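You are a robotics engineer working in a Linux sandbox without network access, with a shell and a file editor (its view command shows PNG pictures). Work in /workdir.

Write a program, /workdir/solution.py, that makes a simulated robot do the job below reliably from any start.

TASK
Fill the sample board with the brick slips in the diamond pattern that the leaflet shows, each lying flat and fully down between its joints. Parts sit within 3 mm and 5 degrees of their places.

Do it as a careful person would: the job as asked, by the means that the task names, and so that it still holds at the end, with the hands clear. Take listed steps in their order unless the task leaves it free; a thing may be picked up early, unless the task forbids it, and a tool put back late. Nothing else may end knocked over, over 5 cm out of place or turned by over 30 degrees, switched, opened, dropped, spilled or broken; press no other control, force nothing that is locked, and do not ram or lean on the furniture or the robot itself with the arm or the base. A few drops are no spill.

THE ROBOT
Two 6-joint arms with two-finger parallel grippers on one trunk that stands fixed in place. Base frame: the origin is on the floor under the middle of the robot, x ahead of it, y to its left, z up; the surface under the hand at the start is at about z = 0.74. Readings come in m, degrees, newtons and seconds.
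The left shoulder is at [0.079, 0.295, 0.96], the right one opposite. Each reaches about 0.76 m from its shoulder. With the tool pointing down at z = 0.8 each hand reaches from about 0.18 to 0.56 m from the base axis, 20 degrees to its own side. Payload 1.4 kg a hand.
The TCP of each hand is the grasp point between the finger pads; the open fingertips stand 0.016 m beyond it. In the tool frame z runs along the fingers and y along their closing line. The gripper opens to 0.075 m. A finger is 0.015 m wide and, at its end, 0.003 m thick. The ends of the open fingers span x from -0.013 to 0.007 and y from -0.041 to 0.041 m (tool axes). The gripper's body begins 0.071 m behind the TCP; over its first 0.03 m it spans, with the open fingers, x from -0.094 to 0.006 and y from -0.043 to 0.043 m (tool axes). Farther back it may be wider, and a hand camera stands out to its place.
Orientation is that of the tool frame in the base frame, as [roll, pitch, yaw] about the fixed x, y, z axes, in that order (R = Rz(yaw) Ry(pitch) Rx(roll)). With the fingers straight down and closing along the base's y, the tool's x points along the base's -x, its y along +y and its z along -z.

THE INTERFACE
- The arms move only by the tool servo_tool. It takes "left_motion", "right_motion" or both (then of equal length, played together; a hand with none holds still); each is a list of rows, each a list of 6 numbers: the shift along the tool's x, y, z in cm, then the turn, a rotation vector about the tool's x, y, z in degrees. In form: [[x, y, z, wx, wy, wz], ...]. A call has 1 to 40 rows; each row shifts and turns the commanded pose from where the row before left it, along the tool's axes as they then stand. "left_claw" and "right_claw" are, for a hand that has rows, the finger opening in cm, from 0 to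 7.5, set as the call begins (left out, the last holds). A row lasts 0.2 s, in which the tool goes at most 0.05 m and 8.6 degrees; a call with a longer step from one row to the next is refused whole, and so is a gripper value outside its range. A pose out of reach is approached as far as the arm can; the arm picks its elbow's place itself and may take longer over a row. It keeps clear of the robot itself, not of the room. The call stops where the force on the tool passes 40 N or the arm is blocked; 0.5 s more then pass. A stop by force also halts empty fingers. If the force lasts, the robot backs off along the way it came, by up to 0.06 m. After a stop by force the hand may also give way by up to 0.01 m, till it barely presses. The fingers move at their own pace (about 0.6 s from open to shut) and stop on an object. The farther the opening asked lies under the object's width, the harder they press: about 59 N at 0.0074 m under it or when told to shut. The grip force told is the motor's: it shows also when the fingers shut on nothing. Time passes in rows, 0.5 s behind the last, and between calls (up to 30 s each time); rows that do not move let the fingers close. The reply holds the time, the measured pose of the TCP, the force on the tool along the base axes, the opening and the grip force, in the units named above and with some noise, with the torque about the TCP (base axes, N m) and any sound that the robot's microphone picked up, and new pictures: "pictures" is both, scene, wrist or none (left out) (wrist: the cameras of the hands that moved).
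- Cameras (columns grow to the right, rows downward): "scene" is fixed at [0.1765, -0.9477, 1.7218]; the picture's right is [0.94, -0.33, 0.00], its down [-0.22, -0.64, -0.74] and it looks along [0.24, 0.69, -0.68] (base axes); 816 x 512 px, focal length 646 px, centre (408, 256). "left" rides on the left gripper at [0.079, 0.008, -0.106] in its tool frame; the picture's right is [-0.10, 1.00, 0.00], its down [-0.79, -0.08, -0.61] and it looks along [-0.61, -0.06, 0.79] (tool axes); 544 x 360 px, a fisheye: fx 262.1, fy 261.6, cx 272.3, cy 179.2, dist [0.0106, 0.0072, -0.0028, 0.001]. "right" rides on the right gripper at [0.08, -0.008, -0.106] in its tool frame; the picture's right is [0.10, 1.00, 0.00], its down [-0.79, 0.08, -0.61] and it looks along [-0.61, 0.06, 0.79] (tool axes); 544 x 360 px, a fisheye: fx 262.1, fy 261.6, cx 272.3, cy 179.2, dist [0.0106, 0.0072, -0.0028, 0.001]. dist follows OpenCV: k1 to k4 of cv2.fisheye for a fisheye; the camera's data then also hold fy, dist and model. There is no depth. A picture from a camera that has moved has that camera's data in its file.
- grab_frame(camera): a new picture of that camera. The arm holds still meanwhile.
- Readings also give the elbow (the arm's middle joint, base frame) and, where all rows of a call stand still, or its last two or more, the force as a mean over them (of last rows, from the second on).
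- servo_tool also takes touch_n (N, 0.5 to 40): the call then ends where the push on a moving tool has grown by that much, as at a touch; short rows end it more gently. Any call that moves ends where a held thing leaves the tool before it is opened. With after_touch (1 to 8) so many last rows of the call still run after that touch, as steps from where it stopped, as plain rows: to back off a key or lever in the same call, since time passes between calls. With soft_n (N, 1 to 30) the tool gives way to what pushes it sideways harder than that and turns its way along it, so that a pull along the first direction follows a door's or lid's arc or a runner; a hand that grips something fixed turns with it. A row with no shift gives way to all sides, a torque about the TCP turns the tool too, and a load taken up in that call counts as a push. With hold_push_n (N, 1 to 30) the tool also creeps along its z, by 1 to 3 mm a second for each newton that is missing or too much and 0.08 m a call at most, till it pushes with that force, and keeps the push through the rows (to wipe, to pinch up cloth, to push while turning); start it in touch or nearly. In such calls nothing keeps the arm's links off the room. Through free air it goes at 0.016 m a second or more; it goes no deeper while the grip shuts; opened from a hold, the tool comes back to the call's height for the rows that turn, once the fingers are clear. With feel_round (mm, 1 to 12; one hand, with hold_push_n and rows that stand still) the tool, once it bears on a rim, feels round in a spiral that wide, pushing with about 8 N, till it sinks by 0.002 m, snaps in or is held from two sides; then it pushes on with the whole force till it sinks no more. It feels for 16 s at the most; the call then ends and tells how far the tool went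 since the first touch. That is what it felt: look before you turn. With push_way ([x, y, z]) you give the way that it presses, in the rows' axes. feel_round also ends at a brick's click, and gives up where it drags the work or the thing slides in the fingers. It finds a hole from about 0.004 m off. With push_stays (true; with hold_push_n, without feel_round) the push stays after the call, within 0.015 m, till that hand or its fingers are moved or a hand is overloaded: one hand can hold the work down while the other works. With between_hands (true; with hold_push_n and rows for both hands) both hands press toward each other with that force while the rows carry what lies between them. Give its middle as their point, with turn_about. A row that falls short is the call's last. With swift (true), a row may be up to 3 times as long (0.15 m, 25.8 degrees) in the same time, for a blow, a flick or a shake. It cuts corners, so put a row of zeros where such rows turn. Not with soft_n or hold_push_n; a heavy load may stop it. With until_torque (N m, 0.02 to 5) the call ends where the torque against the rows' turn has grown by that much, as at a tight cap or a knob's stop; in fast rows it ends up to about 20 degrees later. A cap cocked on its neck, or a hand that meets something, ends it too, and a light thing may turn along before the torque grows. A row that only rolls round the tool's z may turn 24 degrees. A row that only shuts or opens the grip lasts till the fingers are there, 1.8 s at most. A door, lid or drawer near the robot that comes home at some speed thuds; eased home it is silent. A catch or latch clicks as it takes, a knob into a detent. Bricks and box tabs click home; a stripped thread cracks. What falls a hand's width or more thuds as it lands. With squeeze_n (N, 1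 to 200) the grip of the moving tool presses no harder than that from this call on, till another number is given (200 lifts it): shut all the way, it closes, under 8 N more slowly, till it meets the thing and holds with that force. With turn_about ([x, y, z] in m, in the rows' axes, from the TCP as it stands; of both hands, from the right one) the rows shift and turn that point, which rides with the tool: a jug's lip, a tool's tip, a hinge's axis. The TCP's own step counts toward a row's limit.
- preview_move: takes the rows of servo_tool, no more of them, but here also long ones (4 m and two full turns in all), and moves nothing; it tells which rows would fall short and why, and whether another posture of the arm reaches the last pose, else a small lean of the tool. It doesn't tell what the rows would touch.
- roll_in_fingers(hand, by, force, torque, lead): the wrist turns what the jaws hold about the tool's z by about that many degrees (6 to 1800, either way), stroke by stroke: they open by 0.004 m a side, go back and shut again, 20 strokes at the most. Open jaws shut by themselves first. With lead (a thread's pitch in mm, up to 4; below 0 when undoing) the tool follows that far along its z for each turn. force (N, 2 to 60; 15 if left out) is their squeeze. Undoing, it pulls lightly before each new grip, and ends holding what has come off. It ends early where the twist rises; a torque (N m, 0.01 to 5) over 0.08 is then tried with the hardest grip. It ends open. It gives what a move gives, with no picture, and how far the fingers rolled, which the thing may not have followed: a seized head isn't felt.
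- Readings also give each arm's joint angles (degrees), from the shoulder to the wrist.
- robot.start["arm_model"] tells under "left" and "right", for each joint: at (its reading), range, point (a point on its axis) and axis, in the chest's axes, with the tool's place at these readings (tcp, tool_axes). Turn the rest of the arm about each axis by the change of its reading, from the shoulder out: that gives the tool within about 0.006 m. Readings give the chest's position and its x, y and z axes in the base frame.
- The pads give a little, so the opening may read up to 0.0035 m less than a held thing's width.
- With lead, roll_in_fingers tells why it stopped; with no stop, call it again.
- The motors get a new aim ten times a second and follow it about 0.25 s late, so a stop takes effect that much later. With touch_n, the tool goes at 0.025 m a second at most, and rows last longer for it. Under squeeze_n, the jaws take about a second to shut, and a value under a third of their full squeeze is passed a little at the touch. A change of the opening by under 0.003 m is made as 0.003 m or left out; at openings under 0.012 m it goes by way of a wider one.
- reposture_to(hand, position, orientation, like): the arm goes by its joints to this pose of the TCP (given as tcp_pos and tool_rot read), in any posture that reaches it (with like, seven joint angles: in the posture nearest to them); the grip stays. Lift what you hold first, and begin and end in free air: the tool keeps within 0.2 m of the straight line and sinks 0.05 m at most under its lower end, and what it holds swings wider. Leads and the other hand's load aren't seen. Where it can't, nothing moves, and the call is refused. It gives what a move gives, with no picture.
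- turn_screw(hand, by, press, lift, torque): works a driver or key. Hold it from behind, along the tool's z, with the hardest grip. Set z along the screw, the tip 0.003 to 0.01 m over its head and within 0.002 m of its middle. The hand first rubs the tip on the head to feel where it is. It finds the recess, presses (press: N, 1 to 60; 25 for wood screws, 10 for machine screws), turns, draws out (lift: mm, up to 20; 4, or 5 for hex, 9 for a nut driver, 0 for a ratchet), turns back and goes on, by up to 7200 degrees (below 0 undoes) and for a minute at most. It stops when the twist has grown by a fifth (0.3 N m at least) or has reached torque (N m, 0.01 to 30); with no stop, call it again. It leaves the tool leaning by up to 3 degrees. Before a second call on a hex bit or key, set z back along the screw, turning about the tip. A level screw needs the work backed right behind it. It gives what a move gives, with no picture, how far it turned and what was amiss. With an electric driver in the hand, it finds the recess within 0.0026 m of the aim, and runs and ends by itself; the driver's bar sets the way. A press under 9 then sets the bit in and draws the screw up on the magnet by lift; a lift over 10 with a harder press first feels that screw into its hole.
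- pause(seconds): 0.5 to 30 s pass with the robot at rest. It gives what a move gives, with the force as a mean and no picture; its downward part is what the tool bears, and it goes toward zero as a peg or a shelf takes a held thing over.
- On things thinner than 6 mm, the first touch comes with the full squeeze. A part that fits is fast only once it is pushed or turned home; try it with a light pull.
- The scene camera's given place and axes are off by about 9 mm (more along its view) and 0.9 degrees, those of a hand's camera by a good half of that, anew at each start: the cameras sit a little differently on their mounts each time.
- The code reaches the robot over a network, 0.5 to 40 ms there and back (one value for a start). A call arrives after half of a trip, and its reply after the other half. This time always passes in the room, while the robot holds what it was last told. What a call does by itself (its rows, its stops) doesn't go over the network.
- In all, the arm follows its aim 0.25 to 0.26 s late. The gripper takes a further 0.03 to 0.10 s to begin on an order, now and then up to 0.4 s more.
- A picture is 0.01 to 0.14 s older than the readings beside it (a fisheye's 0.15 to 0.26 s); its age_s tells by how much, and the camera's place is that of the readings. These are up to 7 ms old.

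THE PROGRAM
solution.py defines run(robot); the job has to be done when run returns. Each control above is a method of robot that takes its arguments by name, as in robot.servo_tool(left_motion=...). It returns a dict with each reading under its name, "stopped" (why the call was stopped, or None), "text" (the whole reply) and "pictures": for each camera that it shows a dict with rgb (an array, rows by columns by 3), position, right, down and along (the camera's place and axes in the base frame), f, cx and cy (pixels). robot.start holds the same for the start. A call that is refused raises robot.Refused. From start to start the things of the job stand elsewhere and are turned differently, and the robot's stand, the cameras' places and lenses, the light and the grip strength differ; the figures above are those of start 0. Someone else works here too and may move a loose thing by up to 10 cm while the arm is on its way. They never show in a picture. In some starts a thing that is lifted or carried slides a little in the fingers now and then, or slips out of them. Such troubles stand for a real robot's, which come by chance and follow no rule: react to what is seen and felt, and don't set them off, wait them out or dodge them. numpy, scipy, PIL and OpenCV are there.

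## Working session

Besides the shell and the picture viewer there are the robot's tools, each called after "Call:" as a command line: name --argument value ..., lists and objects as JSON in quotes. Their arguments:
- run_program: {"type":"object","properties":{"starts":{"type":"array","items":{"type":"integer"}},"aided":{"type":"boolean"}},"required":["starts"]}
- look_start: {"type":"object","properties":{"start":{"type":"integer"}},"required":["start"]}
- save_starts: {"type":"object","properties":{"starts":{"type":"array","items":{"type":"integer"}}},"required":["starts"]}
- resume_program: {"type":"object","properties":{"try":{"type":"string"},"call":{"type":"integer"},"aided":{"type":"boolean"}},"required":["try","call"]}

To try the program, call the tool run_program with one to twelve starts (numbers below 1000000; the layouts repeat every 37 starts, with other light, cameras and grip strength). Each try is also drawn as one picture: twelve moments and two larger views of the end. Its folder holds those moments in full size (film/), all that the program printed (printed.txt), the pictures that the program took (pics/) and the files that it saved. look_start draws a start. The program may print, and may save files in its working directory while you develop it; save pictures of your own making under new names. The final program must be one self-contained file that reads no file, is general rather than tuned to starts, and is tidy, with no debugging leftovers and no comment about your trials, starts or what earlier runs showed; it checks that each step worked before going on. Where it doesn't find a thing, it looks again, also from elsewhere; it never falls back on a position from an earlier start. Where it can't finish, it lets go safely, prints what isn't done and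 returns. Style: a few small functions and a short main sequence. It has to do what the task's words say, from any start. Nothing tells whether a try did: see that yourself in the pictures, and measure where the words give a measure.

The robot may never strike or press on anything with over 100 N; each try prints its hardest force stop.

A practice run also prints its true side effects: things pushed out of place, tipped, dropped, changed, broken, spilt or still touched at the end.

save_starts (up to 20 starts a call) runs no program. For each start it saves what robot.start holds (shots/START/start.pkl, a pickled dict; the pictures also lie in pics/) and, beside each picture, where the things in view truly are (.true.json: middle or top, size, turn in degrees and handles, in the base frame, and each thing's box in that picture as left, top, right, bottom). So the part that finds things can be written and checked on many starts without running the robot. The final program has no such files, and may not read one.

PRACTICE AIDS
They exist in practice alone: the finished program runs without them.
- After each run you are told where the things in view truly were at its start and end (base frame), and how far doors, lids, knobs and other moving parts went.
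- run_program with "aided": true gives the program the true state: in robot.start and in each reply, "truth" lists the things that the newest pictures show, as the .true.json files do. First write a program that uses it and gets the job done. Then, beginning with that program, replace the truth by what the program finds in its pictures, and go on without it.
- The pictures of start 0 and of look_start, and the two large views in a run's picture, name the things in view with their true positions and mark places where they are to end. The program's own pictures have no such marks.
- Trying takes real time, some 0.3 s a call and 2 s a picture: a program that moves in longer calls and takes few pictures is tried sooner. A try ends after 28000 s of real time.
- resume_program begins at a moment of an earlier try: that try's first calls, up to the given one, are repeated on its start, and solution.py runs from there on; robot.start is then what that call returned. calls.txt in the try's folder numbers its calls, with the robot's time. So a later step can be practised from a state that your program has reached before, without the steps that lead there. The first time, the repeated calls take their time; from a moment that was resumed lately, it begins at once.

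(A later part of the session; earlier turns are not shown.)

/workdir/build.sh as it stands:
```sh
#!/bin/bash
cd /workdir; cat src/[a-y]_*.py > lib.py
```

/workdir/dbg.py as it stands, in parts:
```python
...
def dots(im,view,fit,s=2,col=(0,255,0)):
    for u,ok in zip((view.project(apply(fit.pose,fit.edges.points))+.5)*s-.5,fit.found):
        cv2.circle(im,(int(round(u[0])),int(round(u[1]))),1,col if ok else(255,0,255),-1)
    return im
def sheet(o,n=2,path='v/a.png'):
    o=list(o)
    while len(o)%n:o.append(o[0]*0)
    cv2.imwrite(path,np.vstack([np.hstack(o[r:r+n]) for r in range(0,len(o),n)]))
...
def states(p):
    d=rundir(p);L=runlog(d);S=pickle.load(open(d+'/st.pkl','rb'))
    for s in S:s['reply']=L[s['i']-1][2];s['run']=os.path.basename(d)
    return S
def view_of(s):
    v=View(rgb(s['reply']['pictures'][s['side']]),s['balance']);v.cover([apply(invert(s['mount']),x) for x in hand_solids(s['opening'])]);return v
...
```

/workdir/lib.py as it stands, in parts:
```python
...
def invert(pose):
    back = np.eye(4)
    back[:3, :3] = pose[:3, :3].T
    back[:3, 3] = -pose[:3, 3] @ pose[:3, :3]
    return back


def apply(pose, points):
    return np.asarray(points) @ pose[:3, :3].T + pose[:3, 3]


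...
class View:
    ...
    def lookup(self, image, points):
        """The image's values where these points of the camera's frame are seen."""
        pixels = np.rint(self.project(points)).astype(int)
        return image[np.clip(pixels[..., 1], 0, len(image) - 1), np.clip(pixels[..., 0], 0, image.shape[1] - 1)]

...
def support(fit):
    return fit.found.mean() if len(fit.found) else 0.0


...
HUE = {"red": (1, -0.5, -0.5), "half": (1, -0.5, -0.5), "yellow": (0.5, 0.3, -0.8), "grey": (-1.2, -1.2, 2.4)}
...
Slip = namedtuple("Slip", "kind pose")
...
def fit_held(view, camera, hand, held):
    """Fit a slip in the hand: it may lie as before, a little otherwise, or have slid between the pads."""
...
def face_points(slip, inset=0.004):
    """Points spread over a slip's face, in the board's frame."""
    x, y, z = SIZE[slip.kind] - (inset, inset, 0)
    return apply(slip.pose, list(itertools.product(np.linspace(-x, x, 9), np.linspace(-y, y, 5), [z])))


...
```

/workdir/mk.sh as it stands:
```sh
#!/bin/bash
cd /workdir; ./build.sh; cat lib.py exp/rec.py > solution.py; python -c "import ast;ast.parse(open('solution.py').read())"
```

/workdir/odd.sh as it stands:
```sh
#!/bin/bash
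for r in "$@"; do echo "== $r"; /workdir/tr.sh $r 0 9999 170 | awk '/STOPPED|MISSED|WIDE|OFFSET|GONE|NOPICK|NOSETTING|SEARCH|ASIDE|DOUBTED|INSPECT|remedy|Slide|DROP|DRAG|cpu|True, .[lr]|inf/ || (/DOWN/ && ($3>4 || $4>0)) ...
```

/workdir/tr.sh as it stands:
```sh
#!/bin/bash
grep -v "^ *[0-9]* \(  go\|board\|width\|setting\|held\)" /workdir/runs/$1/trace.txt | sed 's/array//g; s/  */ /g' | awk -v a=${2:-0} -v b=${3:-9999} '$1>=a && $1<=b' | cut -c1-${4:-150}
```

```bash
cd /workdir && cat > chk.py <<'E'
import re,sys,numpy as np
P=[(k,x,y) for x in(.12,-.12) for k,y in(('red brick',.11),('yellow brick',0),('red brick',-.11))]+[(k,x,y) for x in(.06,-.06) for k,y in(('red half',.1375),('grey brick',.055),('grey brick',-.055),('red half',-.1375))]+[('grey brick',0,.11),('grey brick',0,-.11)]
K=['red brick','yellow brick','red brick','red half','grey brick','grey brick','red half','grey brick','grey brick','red half','grey brick','grey brick','red half','red brick','yellow brick','red brick']
for l in sys.stdin:
    if not l.strip():continue
    n,rest=l.split(':');S=np.array([[float(v) for v in s.split()] for s in rest.split(';')]);assert len(S)==16
    c=np.round(S[:,:2].mean(0)/.025)*.025;used=set();w=0
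    for k,s in zip(K,S):
        d,i=min((np.hypot(*(s[:2]-c-p[1:])),i) for i,p in enumerate(P) if p[0]==k);used.add(i);w=max(w,d)
    print(n,c,'pockets',len(used),'worst %.1f mm'%(w*1e3),'turn',np.abs(np.abs(S[:,2])-90).max())
E
python chk.py <<'E'
26: .304 .01 90;.305 -.101 -90;.546 -.21 -90;.365 .037 -90;.365 -.045 -90;.485 -.045 90;.484 .038 -90;.425 -.21 -90;.485 -.155 -90;.486 -.237 -90;.425 .01 90;.365 -.155 89;.365 -.238 91;.546 .01 -90;.546 -.099 -90;.304 -.209 90
27: .356 .111 -90;.596 0 90;.596 -.109 -90;.415 .137 -90;.534 .054 90;.476 .11 -90;.415 -.137 -89;.475 -.109 90;.535 -.054 90;.535 -.137 -91;.416 .055 -90;.415 -.055 -90;.536 .137 90;.596 .109 -90;.355 -.001 -90;.355 -.111 90
28: .495 -.06 90;.496 .05 -90;.254 .159 -90;.435 -.088 -90;.376 .16 -90;.315 -.004 -90;.435 .187 90;.375 -.059 90;.434 -.004 90;.316 -.087 -90;.435 .105 -90;.315 .105 90;.316 .187 -90;.495 .16 90;.254 .05 -90;.255 -.06 -90
29: .355 .061 90;.354 -.05 -90;.596 -.159 -90;.414 -.187 -90;.475 .06 -90;.535 .005 90;.415 .087 -90;.474 -.16 -90;.535 -.106 -90;.535 -.188 -90;.414 .005 90;.415 -.104 90;.534 .088 90;.595 .06 90;.595 -.049 -90;.355 -.16 90
30: .495 -.109 90;.495 0 90;.254 .11 90;.435 -.137 90;.435 .055 -90;.374 -.109 90;.434 .137 -90;.315 -.054 90;.435 -.054 -90;.315 -.137 90;.376 .11 90;.315 .055 -90;.316 .137 -90;.496 .11 -90;.254 0 -90;.255 -.11 -90
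31: .496 -.16 -90;.254 -.051 -90;.254 -.159 90;.315 .088 90;.375 .06 -89;.374 -.16 -90;.315 -.187 90;.315 -.105 90;.435 -.104 90;.436 -.187 -90;.435 .005 -90;.315 .005 -90;.435 .088 -89;.496 .06 -90;.496 -.05 -90;.255 .06 90
32: .255 .211 -90;.496 .1 90;.496 .21 90;.435 -.037 -90;.435 .155 -90;.376 -.009 -90;.434 .238 -90;.315 .045 90;.436 .046 -90;.314 .237 90;.374 .21 90;.315 .155 -90;.315 -.038 -90;.255 -.009 -90;.256 .101 90;.495 -.01 90
33: .304 .06 -90;.305 -.051 -90;.546 -.161 -90;.364 -.187 -90;.484 .005 -90;.424 -.16 -90;.364 .087 -90;.426 .06 90;.485 -.104 90;.485 -.187 90;.365 .005 89;.364 -.104 90;.484 .087 -90;.545 .059 90;.546 -.05 -90;.304 -.16 -90
34: .495 -.16 -90;.495 -.051 90;.254 -.159 90;.436 -.188 -90;.435 .005 -90;.374 -.159 -90;.436 .087 -90;.374 .059 90;.434 -.106 90;.316 -.187 -90;.316 .005 -90;.315 -.105 90;.315 .087 -90;.496 .059 -90;.254 -.05 -90;.255 .06 90
35: .495 -.159 -90;.495 -.051 90;.254 -.16 90;.434 -.187 -90;.435 .004 -90;.315 -.105 91;.434 .087 -90;.434 -.106 90;.375 .06 90;.315 -.187 -90;.376 -.16 90;.315 .005 90;.315 .087 90;.494 .059 -90;.255 -.051 -90;.255 .06 -90
36: .495 -.06 90;.496 .05 90;.256 .16 90;.435 -.087 90;.434 .104 -90;.375 -.06 91;.435 .187 -90;.314 -.004 90;.435 -.005 90;.314 .188 90;.376 .16 90;.315 .105 -90;.316 -.088 -90;.496 .16 90;.256 .049 -90;.255 -.06 90
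E
for d in runs/045_* runs/046_*; do echo "== $d"; grep -v "servo_tool$\|grab_frame$\|reposture_to$" $d/calls.txt | cut -c1-170; done
```

```text
26 [ 0.425 -0.1  ] pockets 16 worst 1.4 mm turn 1.0
27 [ 0.475 -0.   ] pockets 16 worst 1.4 mm turn 1.0
28 [0.375 0.05 ] pockets 16 worst 1.4 mm turn 0.0
29 [ 0.475 -0.05 ] pockets 16 worst 1.4 mm turn 0.0
30 [0.375 0.   ] pockets 16 worst 1.4 mm turn 0.0
31 [ 0.375 -0.05 ] pockets 16 worst 1.4 mm turn 1.0
32 [0.375 0.1  ] pockets 16 worst 1.4 mm turn 0.0
33 [ 0.425 -0.05 ] pockets 16 worst 1.4 mm turn 1.0
34 [ 0.375 -0.05 ] pockets 16 worst 1.4 mm turn 0.0
35 [ 0.375 -0.05 ] pockets 16 worst 1.4 mm turn 1.0
36 [0.375 0.05 ] pockets 16 worst 1.4 mm turn 1.0
== runs/045_start26
== runs/045_start27
== runs/045_start28
== runs/045_start29
== runs/045_start30
== runs/045_start31
== runs/046_start32
== runs/046_start33
== runs/046_start34
== runs/046_start35
== runs/046_start36
```

View /workdir/runs/046_start35/film.png

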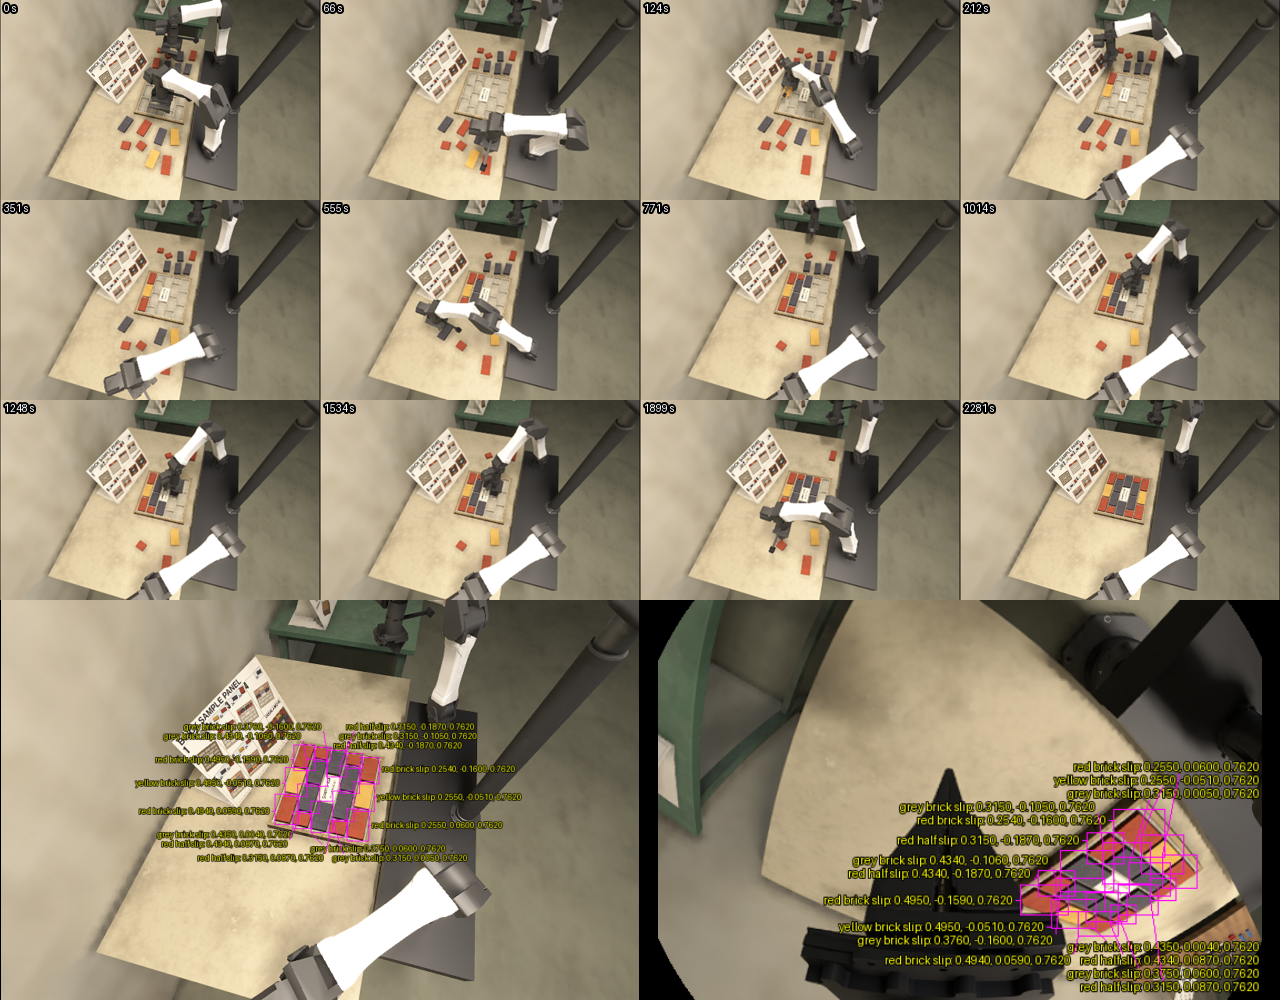

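```bash
cd /workdir && ls runs/046_start35/pics | wc -l; ls runs/046_start35/pics | head -8; awk '$2>740 && $2<1800 && /grab_frame/{printf "%s:%s ",$1,$2}' runs/046_start35/calls.txt; cat show.py | head -40; cat dbg.py
```

```text
542
000_left.json
000_left.png
000_right.json
000_right.png
000_scene.json
000_scene.png
005_right.json
005_right.png
307:751.5 309:759.1 311:771.3 313:784.0 315:792.5 317:801.5 319:815.3 326:827.2 329:844.4 333:851.7 339:867.6 342:885.2 349:896.0 351:904.1 355:908.0 361:915.7 363:918.1 371:939.8 373:946.5 381:963.8 383:970.2 391:997.8 393:1004.2 395:1014.2 397:1020.6 399:1034.1 406:1044.4 408:1050.4 412:1054.1 420:1063.8 424:1067.4 432:1077.2 436:1080.9 445:1092.3 447:1095.0 449:1103.5 451:1110.6 460:1128.9 462:1130.7 466:1134.6 474:1144.4 478:1148.0 486:1157.8 490:1161.5 499:1172.9 501:1175.8 509:1192.1 511:1194.2 515:1198.0 523:1207.6 527:1211.2 535:1220.8 539:1224.5 548:1235.1 551:1238.0 559:1253.9 561:1255.8 565:1259.7 573:1269.5 577:1273.3 585:1283.1 589:1286.7 598:1298.2 600:1300.9 608:1317.4 610:1319.5 614:1323.3 622:1332.9 626:1336.6 634:1346.1 639:1350.9 648:1362.2 650:1364.7 652:1371.5 664:1394.4 666:1401.0 668:1408.5 670:1416.4 678:1431.6 680:1433.7 684:1437.5 692:1447.1 696:1450.7 704:1460.3 708:1464.2 717:1474.9 720:1478.1 728:1494.4 730:1496.4 734:1500.3 742:1510.0 746:1513.7 754:1523.5 758:1527.6 767:1538.6 770:1541.8 778:1558.0 780:1559.8 784:1563.6 792:1573.6 796:1577.7 804:1587.5 808:1591.1 817:1602.3 819:1604.5 821:1610.7 833:1636.2 835:1643.0 844:1660.0 846:1662.4 850:1666.3 855:1672.5 859:1676.4 867:1686.0 871:1689.7 880:1700.7 882:1703.4 890:1720.0 892:1721.8 896:1725.7 904:1735.0 908:1738.7 916:1748.0 920:1751.7 929:1762.6 931:1765.3 933:1770.9 944:1789.7 946:1792.4 950:1796.3 from dbg import *
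import sys
np.set_printoptions(precision=1,suppress=True,linewidth=200)
o=[];cache={}
for a in sys.argv[1:]:
    p,i=a.split(':');S=cache.setdefault(p,states(p))
    s=[s for s in S if s['i']==int(i)][0];v=view_of(s);cam=s['cam'];P=pockets_of(s)
    F=find_slips(v,cam,seated(P),True);im=boxes(canvas(v,1.7),v,cam,F,1.7);cv2.putText(im,a,(5,25),0,.8,(0,255,255),2);o.append(im)
    print(a,[(f.kind,m6(f.pose)) for f in F])
sheet(o,2)
import pickle,cv2,numpy as np
from lib import *
np.set_printoptions(precision=2,suppress=True,linewidth=170)
def load(i): return pickle.load(open(f'/workdir/shots/{i}/start.pkl','rb'))
def canvas(view,s=2,gamma=.8):
    im=(255*(view.lens['rgb'][...,::-1]/255.)**gamma).astype(np.uint8)
    im[cv2.morphologyEx(view.usable.astype(np.uint8),cv2.MORPH_GRADIENT,np.ones((2,2)))>0]=(255,128,0)
    return cv2.resize(im,None,fx=s,fy=s,interpolation=cv2.INTER_CUBIC)
def dots(im,view,fit,s=2,col=(0,255,0)):
    for u,ok in zip((view.project(apply(fit.pose,fit.edges.points))+.5)*s-.5,fit.found):
        cv2.circle(im,(int(round(u[0])),int(round(u[1]))),1,col if ok else(255,0,255),-1)
    return im
def sheet(o,n=2,path='v/a.png'):
    o=list(o)
    while len(o)%n:o.append(o[0]*0)
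    cv2.imwrite(path,np.vstack([np.hstack(o[r:r+n]) for r in range(0,len(o),n)]))
def m6(T):
    t=twist(T);return np.r_[t[:3]*1e3,t[3:]/DEG]
COL={'red':(0,255,255),'half':(255,255,0),'yellow':(255,0,0),'grey':(0,255,0)}
def boxes(im,view,camera,slips,s=2):
    for sl in slips:
        P=corners(SIZE[sl.kind])[[1,3,7,5,1]];P=np.vstack([np.linspace(a,b,6) for a,b in zip(P,P[1:])])
        u=(view.project(apply(invert(camera)@sl.pose,P))+.5)*s-.5
        cv2.polylines(im,[np.rint(u*8).astype(np.int32)],False,COL[sl.kind],1,cv2.LINE_AA,3)
    return im
import glob,json,os
def runlog(path):
    if not os.path.isdir(path):path=sorted(glob.glob('runs/'+path))[-1]
    L=pickle.load(open(path+'/log.pkl','rb'));F={c:sorted(glob.glob(f'{path}/pics/*_{c}.png'),key=lambda f:int(os.path.basename(f).split('_')[0])) for c in('left','right','scene')}
    for n,k,r in L:
        for c,p in (r.get('pictures') or {}).items():p['file']=F[c].pop(0)
    return L
def rgb(p):
    p=dict(p);p['rgb']=cv2.imread(p['file'])[...,::-1].copy();return p
def pics(L,idx,s=1.5,n=2):
    o=[]
    for i in idx:
        for p in L[i-1][2]['pictures'].values():
            im=cv2.resize(cv2.imread(p['file']),None,fx=s,fy=s,interpolation=cv2.INTER_CUBIC);cv2.putText(im,str(i),(5,25),0,.8,(0,255,255),2);o.append(im)
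    sheet(o,n)
import lib
lib.trace=lambda *a:None
class _R:
    def __init__(s,st):s.start=st
def full(r):
    r=dict(r);r['pictures']={c:rgb(p) for c,p in r['pictures'].items()};return r
def replay(path):
    L=runlog(path);R=_R(full(L[0][2]));A={s:Arm(R,s) for s in('left','right')};PK=leaflet_pockets();seen=set()
    for i,(n,k,r) in enumerate(L[1:],2):
        for c in (r.get('pictures') or {}):
            if c=='scene':continue
            a=A[c];a.note(full(r))
            if c not in seen:
                a.fit_fingers(View(a.reply['pictures'][c]));v=a.view()
                F=max([fit_board(v,g,doubt_of(6,2.5),PK,[]) for g in board_guesses(v,a.camera(),PK)[:3]],key=lambda f:f.found.sum());a.learn(F);seen.add(c);a.first=True
            else:
                v=a.view();F=fit_board(v,invert(a.camera()),a.board_doubt(),PK,[]);a.first=False
                if support(F)>.65 and len(F.found)>80:a.learn(F)
            yield i,a,v
lib.m6=m6
def rundir(p):return sorted(glob.glob('/workdir/runs/'+p))[-1]
class Replay:
    class Refused(Exception):pass
    def __init__(s,L):s.L=L;s.i=0;s.start=full(L[0][2])
    def __getattr__(s,n):
        def f(**k):
            s.i+=1;return full(s.L[s.i][2])
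        return f
def states(p):
    d=rundir(p);L=runlog(d);S=pickle.load(open(d+'/st.pkl','rb'))
    for s in S:s['reply']=L[s['i']-1][2];s['run']=os.path.basename(d)
    return S
def view_of(s):
    v=View(rgb(s['reply']['pictures'][s['side']]),s['balance']);v.cover([apply(invert(s['mount']),x) for x in hand_solids(s['opening'])]);return v
def pockets_of(s):
    P=sorted(leaflet_pockets(),key=lambda pocket:(pocket.course,abs(pocket.middle[1])))
    for p,f in zip(P,s['filled']):p.filled=f
    return P
KIND={'red brick slip':'red','yellow brick slip':'yellow','grey brick slip':'grey','red half slip':'half'}
def truth(s):
    "true slips in view, in the board frame as the arm had it"
    return [Slip(KIND[t['name']],invert(s['board'])@frame(t['centre'],EZ*t['yaw']*DEG)) for t in s['reply'].get('truth',[]) if t['name'] in KIND]
def true_board(S):
    "true board pose from the seated slips in the truth"
    T={}
    for s in S[-14:]:
        for t in s['reply'].get('truth',[]):
            if abs(t['centre'][2]-.762)<.0006 and t['tilt']==0:T[tuple(np.round(t['centre'][:2],2))]=t['centre']
    C=np.array(list(T.values()));c=(C.max(0)+C.min(0))/2
    return frame((round((c[0]-.025)/.05)*.05+.025,round(c[1]/.05)*.05,.762))
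def truth_near(s,B,kind,p):
    T=[(t,apply(invert(B),t['centre'])) for t in s['reply'].get('truth',[]) if KIND.get(t['name'])==kind]
    return min(T,key=lambda a:np.linalg.norm(a[1]-p)) if T else (None,None)
def heading(pose):return np.arctan2(pose[1,0],pose[0,0])
```

```bash
cd /workdir && cat > pp.py <<'E'
import sys,glob,cv2,numpy as np,os
run=sys.argv[1];n=int(sys.argv[2]);s=float(sys.argv[3])
calls=[l.split() for l in open(f'runs/{run}/calls.txt')];G=[int(c[0]) for c in calls if c[3]=='grab_frame']
F=sorted([f for f in glob.glob(f'runs/{run}/pics/*.png') if not os.path.basename(f).startswith('000')],key=lambda f:int(os.path.basename(f).split('_')[0]))
assert len(F)==len(G),(len(F),len(G))
M=dict(zip(G,F));o=[]
for a in sys.argv[4:]:
    im=cv2.imread(M[int(a)]);im=(255*(im/255.)**.7).astype(np.uint8);im=cv2.resize(im,None,fx=s,fy=s,interpolation=cv2.INTER_CUBIC);cv2.putText(im,a,(5,25),0,.8,(0,255,255),2);o.append(im)
while len(o)%n:o.append(o[0]*0)
cv2.imwrite('v/a.png',np.vstack([np.hstack(o[r:r+n]) for r in range(0,len(o),n)]))
E
python pp.py 046_start35 3 1 399 406 408 412 420 424 432 436 445 447 449 451
```

```text
(no output)
```

View /workdir/v/a.png

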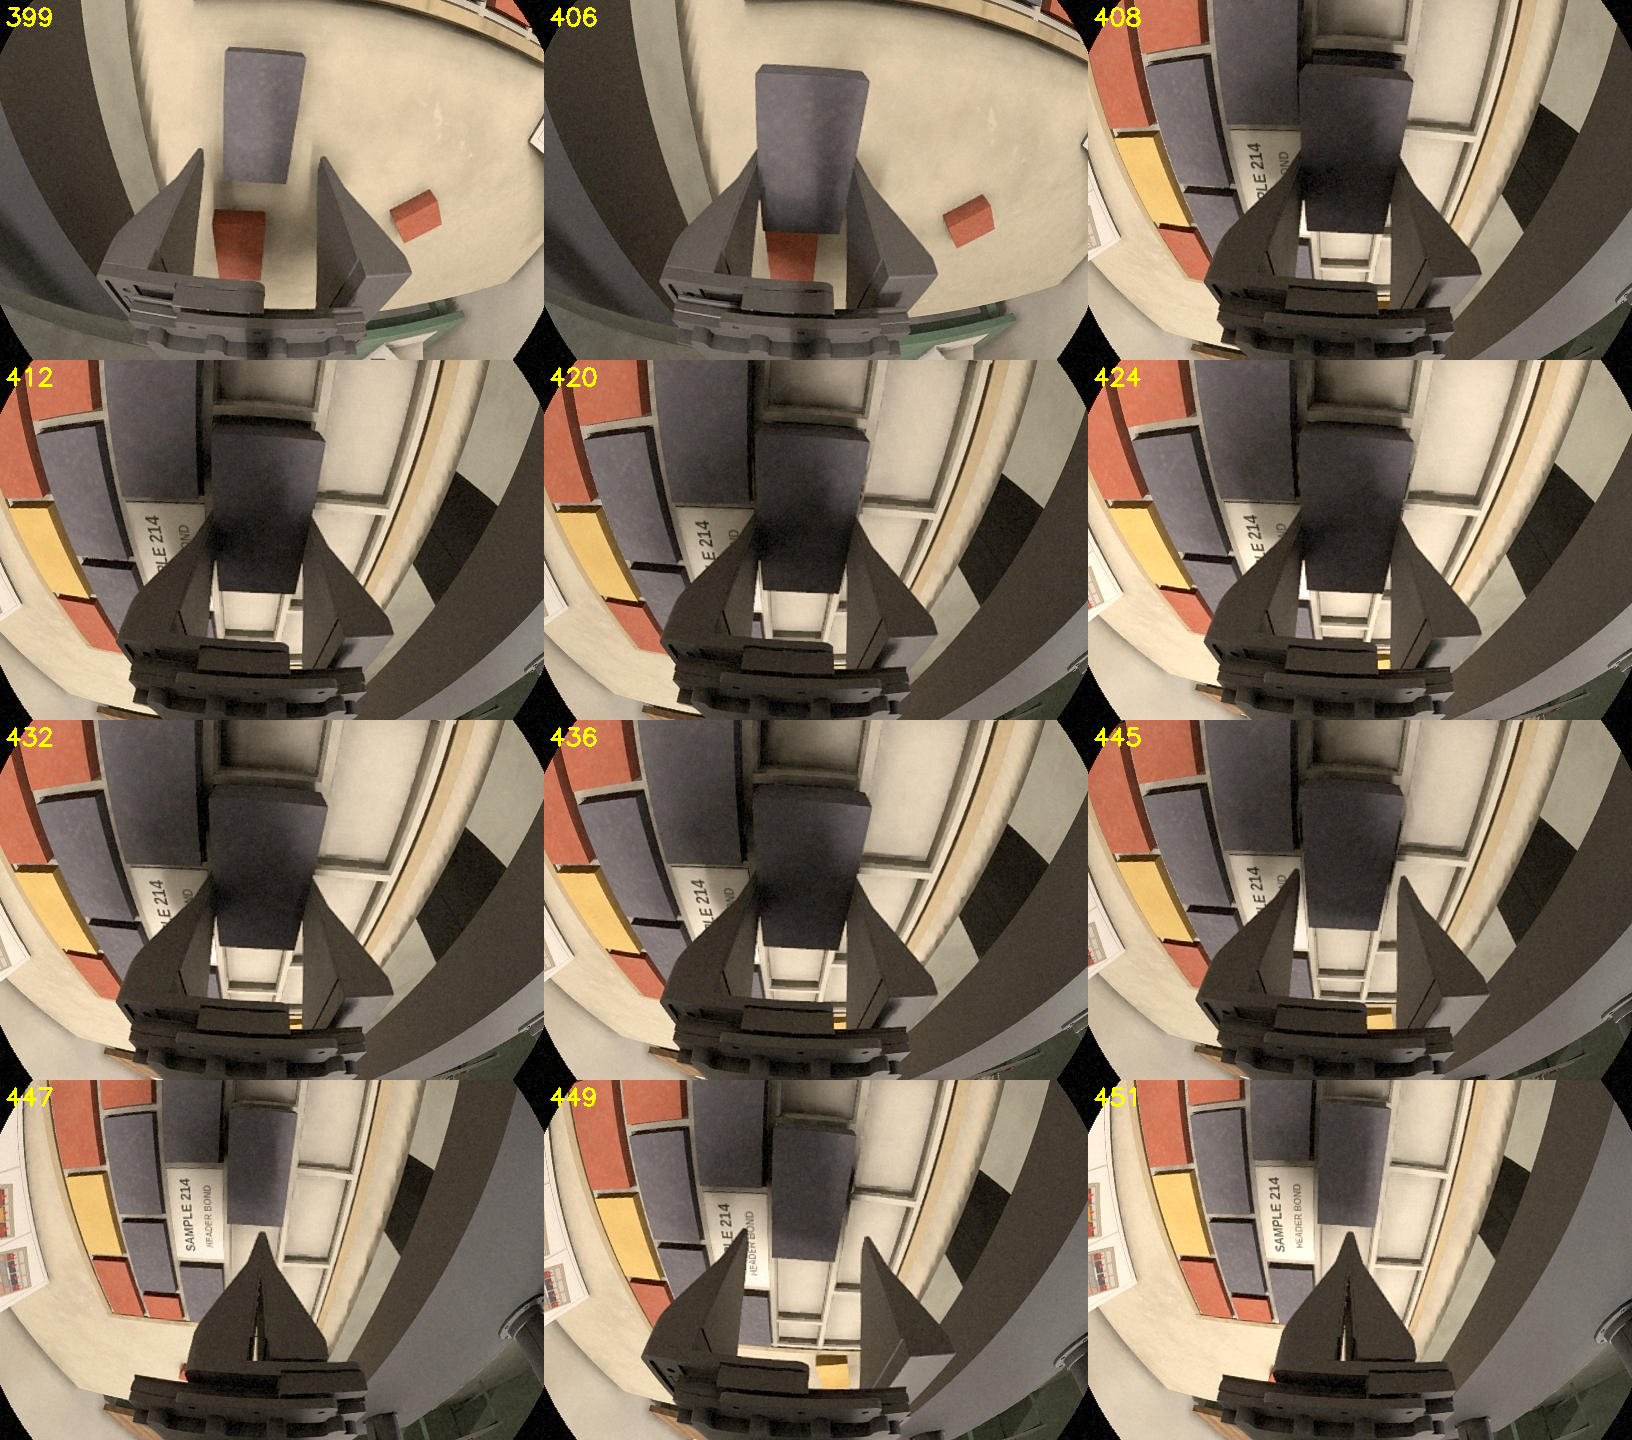

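```bash
cd /workdir && ./mk.sh && echo ok
```

```text
ok
```

Call:
run_program --starts '[35]' --aided true

```text
start 35: the program ran to its end; ended at 1414 s after 574 calls; force stops 0; side effects: none; picture: runs/047_start35/film.png
truly, at the start (base frame, m): red brick slip middle [0.505, -0.322, 0.75], turned -84.0 degrees; yellow brick slip middle [0.345, 0.377, 0.75], turned -100.0 degrees; red brick slip middle [0.238, -0.471, 0.75], turned -92.0 degrees; red half slip middle [0.506, -0.465, 0.75], turned -89.0 degrees; grey brick slip middle [0.333, 0.239, 0.75], turned -97.0 degrees; grey brick slip middle [0.331, -0.308, 0.75], turned -84.0 degrees; red half slip middle [0.519, 0.342, 0.75], turned -87.0 degrees; grey brick slip middle [0.335, -0.439, 0.75], turned -81.0 degrees; grey brick slip middle [0.416, -0.312, 0.75], turned -85.0 degrees; red half slip middle [0.428, -0.424, 0.75], turned -54.0 degrees; grey brick slip middle [0.565, 0.217, 0.75], turned -106.0 degrees; grey brick slip middle [0.257, -0.321, 0.75], turned -93.0 degrees; red half slip middle [0.43, 0.321, 0.75], turned -112.0 degrees; red brick slip middle [0.444, 0.211, 0.75], turned -106.0 degrees; yellow brick slip middle [0.249, 0.223, 0.75], turned -77.0 degrees; red brick slip middle [0.262, 0.389, 0.75], turned -85.0 degrees
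truly, at the end (base frame, m): red brick slip middle [0.494, -0.16, 0.762], turned -90.0 degrees; yellow brick slip middle [0.495, -0.051, 0.762], turned 90.0 degrees; red brick slip middle [0.254, -0.159, 0.762], turned 90.0 degrees; red half slip middle [0.434, -0.188, 0.762], turned -90.0 degrees; grey brick slip middle [0.435, 0.004, 0.762], turned -90.0 degrees; grey brick slip middle [0.315, -0.104, 0.762], turned 90.0 degrees; red half slip middle [0.434, 0.087, 0.762], turned -90.0 degrees; grey brick slip middle [0.434, -0.105, 0.762], turned 90.0 degrees; grey brick slip middle [0.375, 0.06, 0.762], turned 91.0 degrees; red half slip middle [0.315, -0.187, 0.762], turned -90.0 degrees; grey brick slip middle [0.374, -0.16, 0.762], turned -90.0 degrees; grey brick slip middle [0.316, 0.005, 0.762], turned 90.0 degrees; red half slip middle [0.314, 0.087, 0.762], turned 90.0 degrees; red brick slip middle [0.495, 0.061, 0.762], turned -90.0 degrees; yellow brick slip middle [0.255, -0.05, 0.762], turned -90.0 degrees; red brick slip middle [0.254, 0.06, 0.762], turned -90.0 degrees
```

```bash
cd /workdir && cp final_v2.py solution.py && ./odd.sh 047_start35; grep -n "CHOSE grey 3" runs/047_start35/trace.txt | cut -c1-150
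```

```text
== 047_start35
135 ASIDE
207 CHOSE grey 2 3.979 ('Slide', False, 'left', ([191.8, 266.2, -12.8, -0. , -0. , 73.3]))
212 DRAG [-2.4 0.2 1.1 -0.4 0.2 -0.5] [-19.6 53.3 -0.5] [-22.2 53.6 0. ] [3.5, -4.4, 9.6]
237 SEARCH
317 DOWN 5.583 0 [-0. -0.1 0. ]
326 DOWN 6.780 0 [-0. -0.2 0. ]
335 DOWN 5.980 0 [-0. -0.2 0. ]
340 CHOSE remedy 0.000 [-59.9 -58.4 4.5 -7.7 6.4 89.1] True [ 0. 17.6 0. ]
384 SEARCH
421 CHOSE remedy 0.000 [-62.1 50. 1. -4.9 5.7 89.5] True [ 0. 19. 0.]
421 ASIDE
423 CHOSE remedy 0.000 [-59.6 52.7 7.9 -2.2 4.4 89.6] True [ 0. 16.1 0. ]
487 STOPPED stopped in row 6 (left hand): the held thing left the tool; the commanded pose is now the measured one []
488 GONE
561 INSPECT
575 cpu 379.541
322:296 CHOSE grey 3 0.089 ('Carry', False, 'right', array([ -44.4, -258.4,  -13.4,   -0.8,    0.1,   96.3]))
325:298 CHOSE grey 3 -0.711 ('Carry', False, 'right', array([ -44.6, -260.3,  -12.7,   -0.1,    0.2,   95.7]))
392:352 CHOSE grey 3 0.240 ('Carry', False, 'right', array([-120. , -274.1,  -14.1,   -0.6,    0.1,   86.6]))
395:354 CHOSE grey 3 -0.563 ('Carry', False, 'right', array([-118.4, -273.8,  -11.8,   -0.2,    0.3,   86.3]))
```

```bash
cd /workdir && sed 's/array//g; s/  */ /g' runs/047_start35/trace.txt | awk '$1>=296 && $1<=383' | cut -c1-150; cat an46.py; cat an50.py
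```

```text
296 board 0.769 312 [ 0.4 1. 0.1 0. 0. 0.1]
296 CHECK grey 2 0.110 4 0.828 True 1.488 0.331
296 CHOSE grey 3 0.089 ('Carry', False, 'right', ([ -44.4, -258.4, -13.4, -0.8, 0.1, 96.3]))
298 board 0.821 28 [-0.3 -2.6 -1.5 -0.2 -0. -0.1]
298 scan 7 [('grey', -45, -260, -13, 0, 0, 96), ('grey', -120, -274, -14, -1, 0, 87)]
298 CHOSE grey 3 -0.711 ('Carry', False, 'right', ([ -44.6, -260.3, -12.7, -0.1, 0.2, 95.7]))
299 go [ 0.6 -1.8 0.4 -0.1 -0.1 -0.2] [0.3, 0.2, 0.6]
300 go [-0.6 0.3 -0.3 0.1 -0.1 -0. ] [-1.3, -0.2, 1.4]
301 go [ 0.3 -0.4 0.3 0.1 -0.1 -0. ] [0.9, 0.3, 1.6]
302 go [-0.6 0.3 1. -0. -0.1 -0. ] [0.1, -0.2, 1.2]
303 width 0.049 54.500
305 held False 0.971 69 [ 1.8 -0. -0.2 -0.2 0.8 0.3]
305 board 0.864 22 [-2.2 -0.7 -1.2 -0. 0.1 0.3]
306 setting 0.000 [ 2.8 0. 13.2 179.7 -0.5 1.2]
307 held False 0.586 70 [-4.7 -0.1 -1.7 -3.4 -3.4 -0.1]
307 board 0.796 274 [-0.8 -2.7 -0.4 0.1 0.3 -0.3]
308 go [ 0.9 0.4 1.2 -0.1 -0. -0.2] [-1.3, -0.9, -1.7]
309 go [ 0.9 0.4 0.3 0.1 -0.2 -0.1] [-0.1, -0.8, -1.4]
310 go [ 0.3 0.1 1. -0. -0. 0.2] [-0.4, 0.6, -0.9]
311 held False 0.638 69 [-4.8 -0.2 -1.3 -0.4 -5.3 -0.1]
311 board 0.781 251 [ 0.4 -0.4 -0. 0. -0.1 -0. ]
312 go [-0.5 -1.2 -1.2 -0.5 0.3 -0.2] [1.9, 1.6, -0.9]
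313 go [-0.7 -1.2 1.2 -0.1 -0.1 -0.1] [0.5, 1.6, -2.0]
314 go [-1.2 -0.9 0.9 -0.1 0. 0. ] [-1.1, -0.5, 0.2]
315 go [-1. -1.1 0.7 -0.1 0.1 -0.1] [-1.8, -2.1, 0.4]
316 go [-0.6 -1. 0.4 -0.5 0.4 -0.1] [-1.1, -0.7, 1.5]
316 off [ 1.1 -0.6 13.4 -0.4 -0.5 -0.1]
317 go [-0.4 0.5 9.5 -0.1 0.1 -0.2] [-0.2, -0.2, 8.0]
317 DOWN 5.583 0 [-0. -0.1 0. ]
318 setting 0.000 [ -2. 0.3 14.4 179.2 -0.4 -7.1]
319 held False 0.565 69 [ 5.3 0.5 1.5 0.5 -1.4 -0.2]
319 board 0.799 298 [ 1. 0.3 0.4 0.2 0. -0.2]
320 go [ 2.8 2.9 2.5 0.5 -0.5 0.2] [-1.7, -0.7, -1.4]
321 go [ 0.5 -0.1 -0. -0.1 0.2 0. ] [-0.7, -0.2, -0.6]
322 go [-0. 0.5 0.7 -0.1 0.2 0.1] [-0.7, 0.4, -0.7]
323 held False 0.594 69 [ 5. 0.2 0.5 0.3 -0.5 0.4]
323 board 0.752 278 [-0.7 0.4 -0.3 -0.1 0. 0.1]
324 go [-0.6 -0.5 -0.9 -0.1 0.2 -0. ] [-0.4, 0.0, -1.2]
325 go [-0.1 0.1 -0.6 0.1 -0.3 -0.1] [-0.1, -0.3, -1.8]
325 off [-0.1 -0. 12.4 0.3 0.1 -0.1]
326 go [ 1.9 0.9 10.4 0.3 -0.3 -0.2] [0.4, 1.2, 6.2]
326 DOWN 6.780 0 [-0. -0.2 0. ]
327 setting 0.000 [ -2. 0.3 14.4 179.2 -0.4 -7.1]
328 held False 0.557 70 [ 3.8 0. -1.1 0.6 0.6 -0.6]
328 board 0.809 283 [ 0.2 -0.2 -0.1 -0. -0.1 -0.1]
329 go [ 2.5 2.8 5.1 0.5 -0.6 0.2] [0.7, 0.3, -0.6]
330 go [-0.4 -1. -2.5 -0. -0. -0.2] [-0.1, 0.4, -0.9]
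331 go [-0.3 0. 0.5 0.2 -0.1 -0.1] [0.0, -0.9, -1.3]
332 held False 0.594 69 [ 4.6 0.5 -0. -0.5 -0.3 0.1]
332 board 0.764 276 [-0.9 0.7 -0.2 -0.1 0. 0.2]
333 go [-0.3 -1. 0.5 -0.2 0.2 -0.1] [-0.7, -0.3, -1.1]
334 go [-0.5 -0.5 -0.6 0. 0. -0. ] [0.2, -0.5, -0.3]
334 off [ 0.5 -0.5 12.4 -0. 0. -0. ]
335 go [-0.9 0.1 9.8 -0.2 0.1 0.1] [-0.4, 0.1, 6.6]
335 DOWN 5.980 0 [-0. -0.2 0. ]
338 board 0.710 352 [ 0.9 -0.2 0.7 -0.1 -0.4 -0.1]
338 CHECK grey 3 -0.055 0 0.471 True 3.613 10.963
340 board 0.730 289 [-0.5 0.8 -1.4 0.2 0.4 0.4]
340 scan 7 [('grey', -60, -58, 4, -8, 6, 89)]
340 CHOSE remedy 0.000 [-59.9 -58.4 4.5 -7.7 6.4 89.1] True [ 0. 17.6 0. ]
342 go [ 0.9 1. -0.5 -0.1 0.1 -0. ] [-0.6, 0.3, 1.8]
343 go [-1.4 -0.1 0.8 -0.1 0.1 -0. ] [-0.1, 0.3, 1.2]
344 go [ 0.8 0.1 -0.2 -0.1 0.1 -0. ] [0.3, 0.2, 1.2]
345 go [-1.8 -1.7 -0.3 0.2 -0.1 -0. ] [-0.3, -0.9, -0.4]
348 board 0.761 306 [-0.2 -0. 0.2 -0. 0.1 -0. ]
348 CHECK grey 3 -0.055 3 0.881 True 0.541 4.022
348 scan 6 []
350 board 0.774 332 [ 0.7 0.6 0.5 0.1 0.1 -0. ]
350 scan 6 []
352 board 0.733 292 [-0.2 -0.2 -0.3 0. 0.2 0.1]
352 CHECK grey 3 -0.055 4 0.896 True 2.023 3.127
352 scan 6 []
352 CHOSE grey 3 0.240 ('Carry', False, 'right', ([-120. , -274.1, -14.1, -0.6, 0.1, 86.6]))
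354 board 0.000 0 [-0. -0. 0. 0. 0. 0.]
354 scan 6 [('half', 51, -376, -10, 0, 0, 126), ('grey', -118, -274, -12, 0, 0, 86), ('red', -139, -422, -10, 0, 0, 87)]
354 CHOSE grey 3 -0.563 ('Carry', False, 'right', ([-118.4, -273.8, -11.8, -0.2, 0.3, 86.3]))
355 go [ 0.5 0.1 1.1 0.2 -0.2 -0.3] [-0.5, 0.3, 0.3]
356 go [-0.3 0.9 -0.6 0.1 -0. -0.1] [0.5, -0.1, 0.1]
357 go [-0.1 0. 1. 0.1 0.1 -0.1] [-0.5, 0.9, 0.8]
358 go [ 0.4 0.3 1. 0.1 -0. 0.1] [-0.9, 0.4, 1.1]
359 width 0.049 53.900
361 held False 0.957 70 [ 0.9 -0.1 -1.4 -0.3 0.5 0.6]
361 board 0.000 0 [-0. -0. 0. 0. 0. 0.]
362 setting 0.000 [ 1.9 0.1 14.4 179.7 -1. 0.8]
363 held False 0.500 70 [-4.8 0.5 0.5 0.9 -2.1 -0.2]
363 board 0.804 235 [-1.2 -0. 1.6 -0.2 -0.2 0.1]
364 go [-0.1 0.6 0.6 0.4 -0.2 -0.1] [0.9, 0.1, -0.8]
365 go [-0.1 -0. -0.6 -0. 0. 0.1] [-0.2, 0.3, -1.9]
366 go [ 0.3 -0.8 -0.5 -0.2 0. 0. ] [-0.3, -0.5, -0.7]
367 held False 0.849 53 [-2. -0.4 9.1 -0.1 14.9 0.1]
367 board 0.744 227 [ 0.5 -1.2 -0.4 0. 0. -0.2]
368 go [-0.6 2.7 4.4 1. 0.1 0.2] [-1.8, -2.0, -0.7]
369 go [-0.1 2.3 6.3 0.7 -0.1 0.1] [-1.4, -2.1, 4.2]
370 go [ 0.2 2.3 6.1 0.4 0.1 0.1] [-0.9, -0.9, 6.2]
371 go [ 0.1 0.4 3.8 0.2 -0.1 0. ] [0.3, 0.4, 7.7]
372 go [ 0.6 0.5 3.8 0. -0. 0. ] [-1.1, -2.0, 8.2]
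372 off [-0.5 0.6 16.8 0. 0. 0. ]
373 go [ 0.5 -0.4 4.7 -0.4 -0.1 0.2] [-1.2, -0.4, 9.9]
373 DOWN 1.132 0 [-0.1 0.1 0. ]
376 board 0.689 286 [ 0.6 -1.9 2.1 -0.3 0. -0. ]
376 CHECK grey 3 0.055 0 0.537 True 2.172 7.392
378 board 0.696 217 [ 1. 2.5 -2.2 0.1 0.1 -0.1]
378 scan 5 []
380 board 0.769 316 [ 0.2 0.1 0. 0.3 0.4 0.1]
380 scan 5 []
382 board 0.769 264 [ 1.3 -0.7 0. 0.3 -0.4 -0.4]
382 scan 5 []
from dbg import *
import sys
np.set_printoptions(precision=0,suppress=True,linewidth=220)
run,side,a,b=sys.argv[1],sys.argv[2],int(sys.argv[3]),int(sys.argv[4])
L=runlog(rundir(run));K=Chain(L[0][2],side)
for i in range(a,b+1):
    n,k,r=L[i-1]
    if 'refused' in r:print(i,n,r);continue
    if n=='grab_frame':print(i,'pic',k);continue
    T=read_pose(r,side);j=np.radians(r[side+'_joint angles'])[JOINTS];p=apply(T,hand_points(r[side+'_grip_width']));g=(np.abs(p-STAND_MIDDLE)-STAND_HALF).max(1)
    rows=np.array(k.get(side+'_motion',[[0]*6]))
    print(i,n[:5],len(rows),'tcp',T[:3,3]*1e3,'z',T[:3,2]*100,'x',T[:3,0]*100,'j',np.degrees(j),'F',np.array(r[side+'_ft_force']),'gap %.0f'%(g.min()*1e3),'cam %.0f'%(K.camera_gap(j)*1e3),'op %.0f'%(r[side+'_grip_width']*1e3),(r['stopped'] or '')[:40],'OOR' if 'out of reach' in r['text'] else '')
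import glob,re,numpy as np,os,ast
np.set_printoptions(precision=0,suppress=True,linewidth=220)
rows=[]
for d in sorted(glob.glob('runs/03[2-9]_*')+glob.glob('runs/04*')):
    if not os.path.exists(d+'/trace.txt') or d.endswith('039_start134') and 0:continue
    T=open(d+'/trace.txt').read().split('\n');last=None
    for n,l in enumerate(T):
        if ' CHOSE ' in l and "'Slide'" in l:
            last=(l.split()[2],np.array(ast.literal_eval(re.search(r'array\((\[.*?\])\)',l).group(1))),re.search(r"'(left|right)'",l).group(1))
        if ' DRAG ' in l and last and last[1][2]<-5:
            v=[np.array(x.replace(',',' ').split(),float) for x in re.findall(r'\[(.*?)\]',l)]
            after=None
            for m in T[n+1:n+12]:
                if ' scan ' in m:
                    c=[np.array(x[1:]) for x in ast.literal_eval(m[m.index('['):]) if x[0]==last[0] and np.linalg.norm(np.array(x[1:3])-last[1][:2]-v[2][:2]/2)<60]
                    if c:after=c[0];break
                if ' CHOSE ' in m:break
            u=v[2]/np.linalg.norm(v[2])
            rows.append((last[1][0],d[5:],int(l.split()[0]),last[0],last[2],last[1][:2],v[2][:2],v[1]@u,v[1][2],None if after is None else (after[:2]-last[1][:2])@u[:2],v[3][2],-v[3]@u,'' if after is None or after[2]<-8 else 'UP'))
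for r in sorted(rows,key=lambda r:r[0]):
    print('%-14s %4d %-6s %-5s'%r[1:5],'at',r[5],'way',r[6],'finger %3.0f dz %3.0f slip %s Fz %4.1f Fpull %4.1f %s'%(r[7],r[8],'  ?' if r[9] is None else '%3.0f'%r[9],r[10],r[11],r[12]),'FELL' if r[8]<-9 else '')
```

```bash
cd /workdir && cat > an52.py <<'E'
from dbg import *
import sys,copy
np.set_printoptions(precision=1,suppress=True,linewidth=220)
S=states(sys.argv[1]);o=[]
for i in map(int,sys.argv[2:]):
    s=[s for s in S if s['i']==i][0];v=view_of(s);held=Slip(*s['held']);cam=s['cam0'];hand=cam@invert(s['mount'])
    f=fit_held(v,cam,hand,held)
    P=apply(invert(s['mount']),face_points(held,.006));c=v.lookup(cv2.blur(v.image,(5,5)),P).reshape(9,5,3)
    print(i,s['balance']*100,support(f));print(c[::2,::2].reshape(5,-1));print((c@HUE['grey'])[::2,::2].T)
    im=np.clip(255*(v.image[...,::-1]/255.)**.45,0,255).astype(np.uint8);im=cv2.resize(im,None,fx=3,fy=3,interpolation=cv2.INTER_CUBIC);dots(im,v,f,3)
    o.append(im[90:780,540:1080])
sheet(o,3)
E
python an52.py 047_start35 305 307 311 319 363 367
```

```text
305 [ 87.5  98.3 118.8] 0.9710144927536232
[[33.6 32.8 37.  20.9 20.  21.1 27.3 25.9 30.2]
 [48.9 48.  57.3 43.5 42.4 50.4 47.5 46.2 54.8]
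 [60.7 60.7 70.3 64.5 63.7 74.6 68.5 70.  81.5]
 [69.2 69.2 81.8 66.2 65.7 77.7 80.  80.2 94.2]
 [67.4 67.8 78.9 70.5 70.2 80.4 85.4 85.2 99.2]]
[[ 9.2 21.2 23.  30.3 27.2]
 [ 1.4 18.  25.1 28.2 24.3]
 [ 8.5 19.1 29.4 33.7 33.2]]
307 [ 87.5  98.3 118.8] 0.5857142857142857
[[15.7 13.9 14.  18.5 16.2 17.  21.  20.2 21.8]
 [ 9.9  9.4  8.6 12.2 11.6 11.9 11.1 10.1  9.8]
 [11.6 10.3  9.3 11.2  9.   9.7  7.4  6.6  6.8]
 [38.2 36.8 42.8 17.2 16.  16.6 21.3 20.7 20.9]
 [52.2 51.3 60.5 25.4 24.2 27.3 24.  23.  24.4]]
[[-1.8 -2.4 -4.1 12.7 20.9]
 [-0.9  0.  -1.  -0.1  5.9]
 [ 2.8 -2.  -0.4 -0.4  2.2]]
311 [ 87.5  98.3 118.8] 0.6376811594202898
[[20.  19.2 19.7 20.4 19.2 21.8 23.  21.5 23. ]
 [12.3 10.8 10.5 11.6 11.4 11.5 12.8 12.7 13.5]
 [14.4 13.1 12.8 12.4 10.6  9.9  8.   7.2  7.7]
 [41.8 41.  47.2 18.4 16.5 17.2 23.1 21.6 22. ]
 [59.9 59.7 69.8 30.6 29.6 32.1 25.1 22.4 25.4]]
[[ 0.4 -2.5 -2.2 13.9 24.1]
 [ 5.   0.1 -3.9 -0.6  4.8]
 [ 1.9  1.7  0.2 -0.9  3.9]]
319 [ 87.5  98.3 118.8] 0.5652173913043478
[[29.8 27.2 26.9 46.5 44.8 45.1 41.1 39.4 39.9]
 [15.2 14.1 14.6 17.1 15.7 15.9 20.  18.2 21.1]
 [11.1  9.3  8.8 10.   8.4  9.3  5.9  5.4  6.2]
 [20.8 18.8 21.7 13.7 12.6 12.3 17.8 16.5 17. ]
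 [42.3 41.5 48.9 21.6 20.4 21.5 22.2 21.3 22.6]]
[[-3.8 -0.1 -3.3  4.6 16.9]
 [-1.3 -1.3  0.3 -2.1  1.2]
 [-0.9  4.8  1.3 -0.3  2.2]]
363 [ 87.5  98.3 118.8] 0.5
[[14.7 11.7 10.8 16.2 14.1 13.  19.8 16.6 16.1]
 [10.1  8.5  7.5 13.4 11.4 12.  12.7 10.7 10.8]
 [11.5 10.8 10.5 10.7 10.2 10.4  6.2  5.   5.8]
 [45.1 44.3 51.4 16.5 15.5 15.6 22.5 20.8 22. ]
 [59.5 59.  70.2 28.5 26.4 30.1 23.5 21.8 24.7]]
[[-5.7 -4.3 -1.6 16.1 26.1]
 [-5.  -1.  -0.2 -1.   6.4]
 [-5.  -2.2  0.4  0.7  4.8]]
367 [ 87.5  98.3 118.8] 0.8490566037735849
[[16.5 14.2 13.7 17.5 15.9 16.5 20.5 19.1 19.3]
 [12.4 11.1  9.8 14.2 12.5 12.5 13.4 12.3 11.8]
 [14.5 13.7 13.2 11.5 10.  10.1  6.6  6.   5.9]
 [47.  46.  53.9 19.  16.9 18.2 23.9 21.9 23.7]
 [58.6 58.8 68.5 25.5 25.2 25.8 24.4 23.4 24.9]]
[[-3.9 -4.6 -2.3 17.6 23.6]
 [-0.6 -1.9 -1.5  0.6  1. ]
 [-1.1 -2.7 -1.   1.9  2.4]]
```

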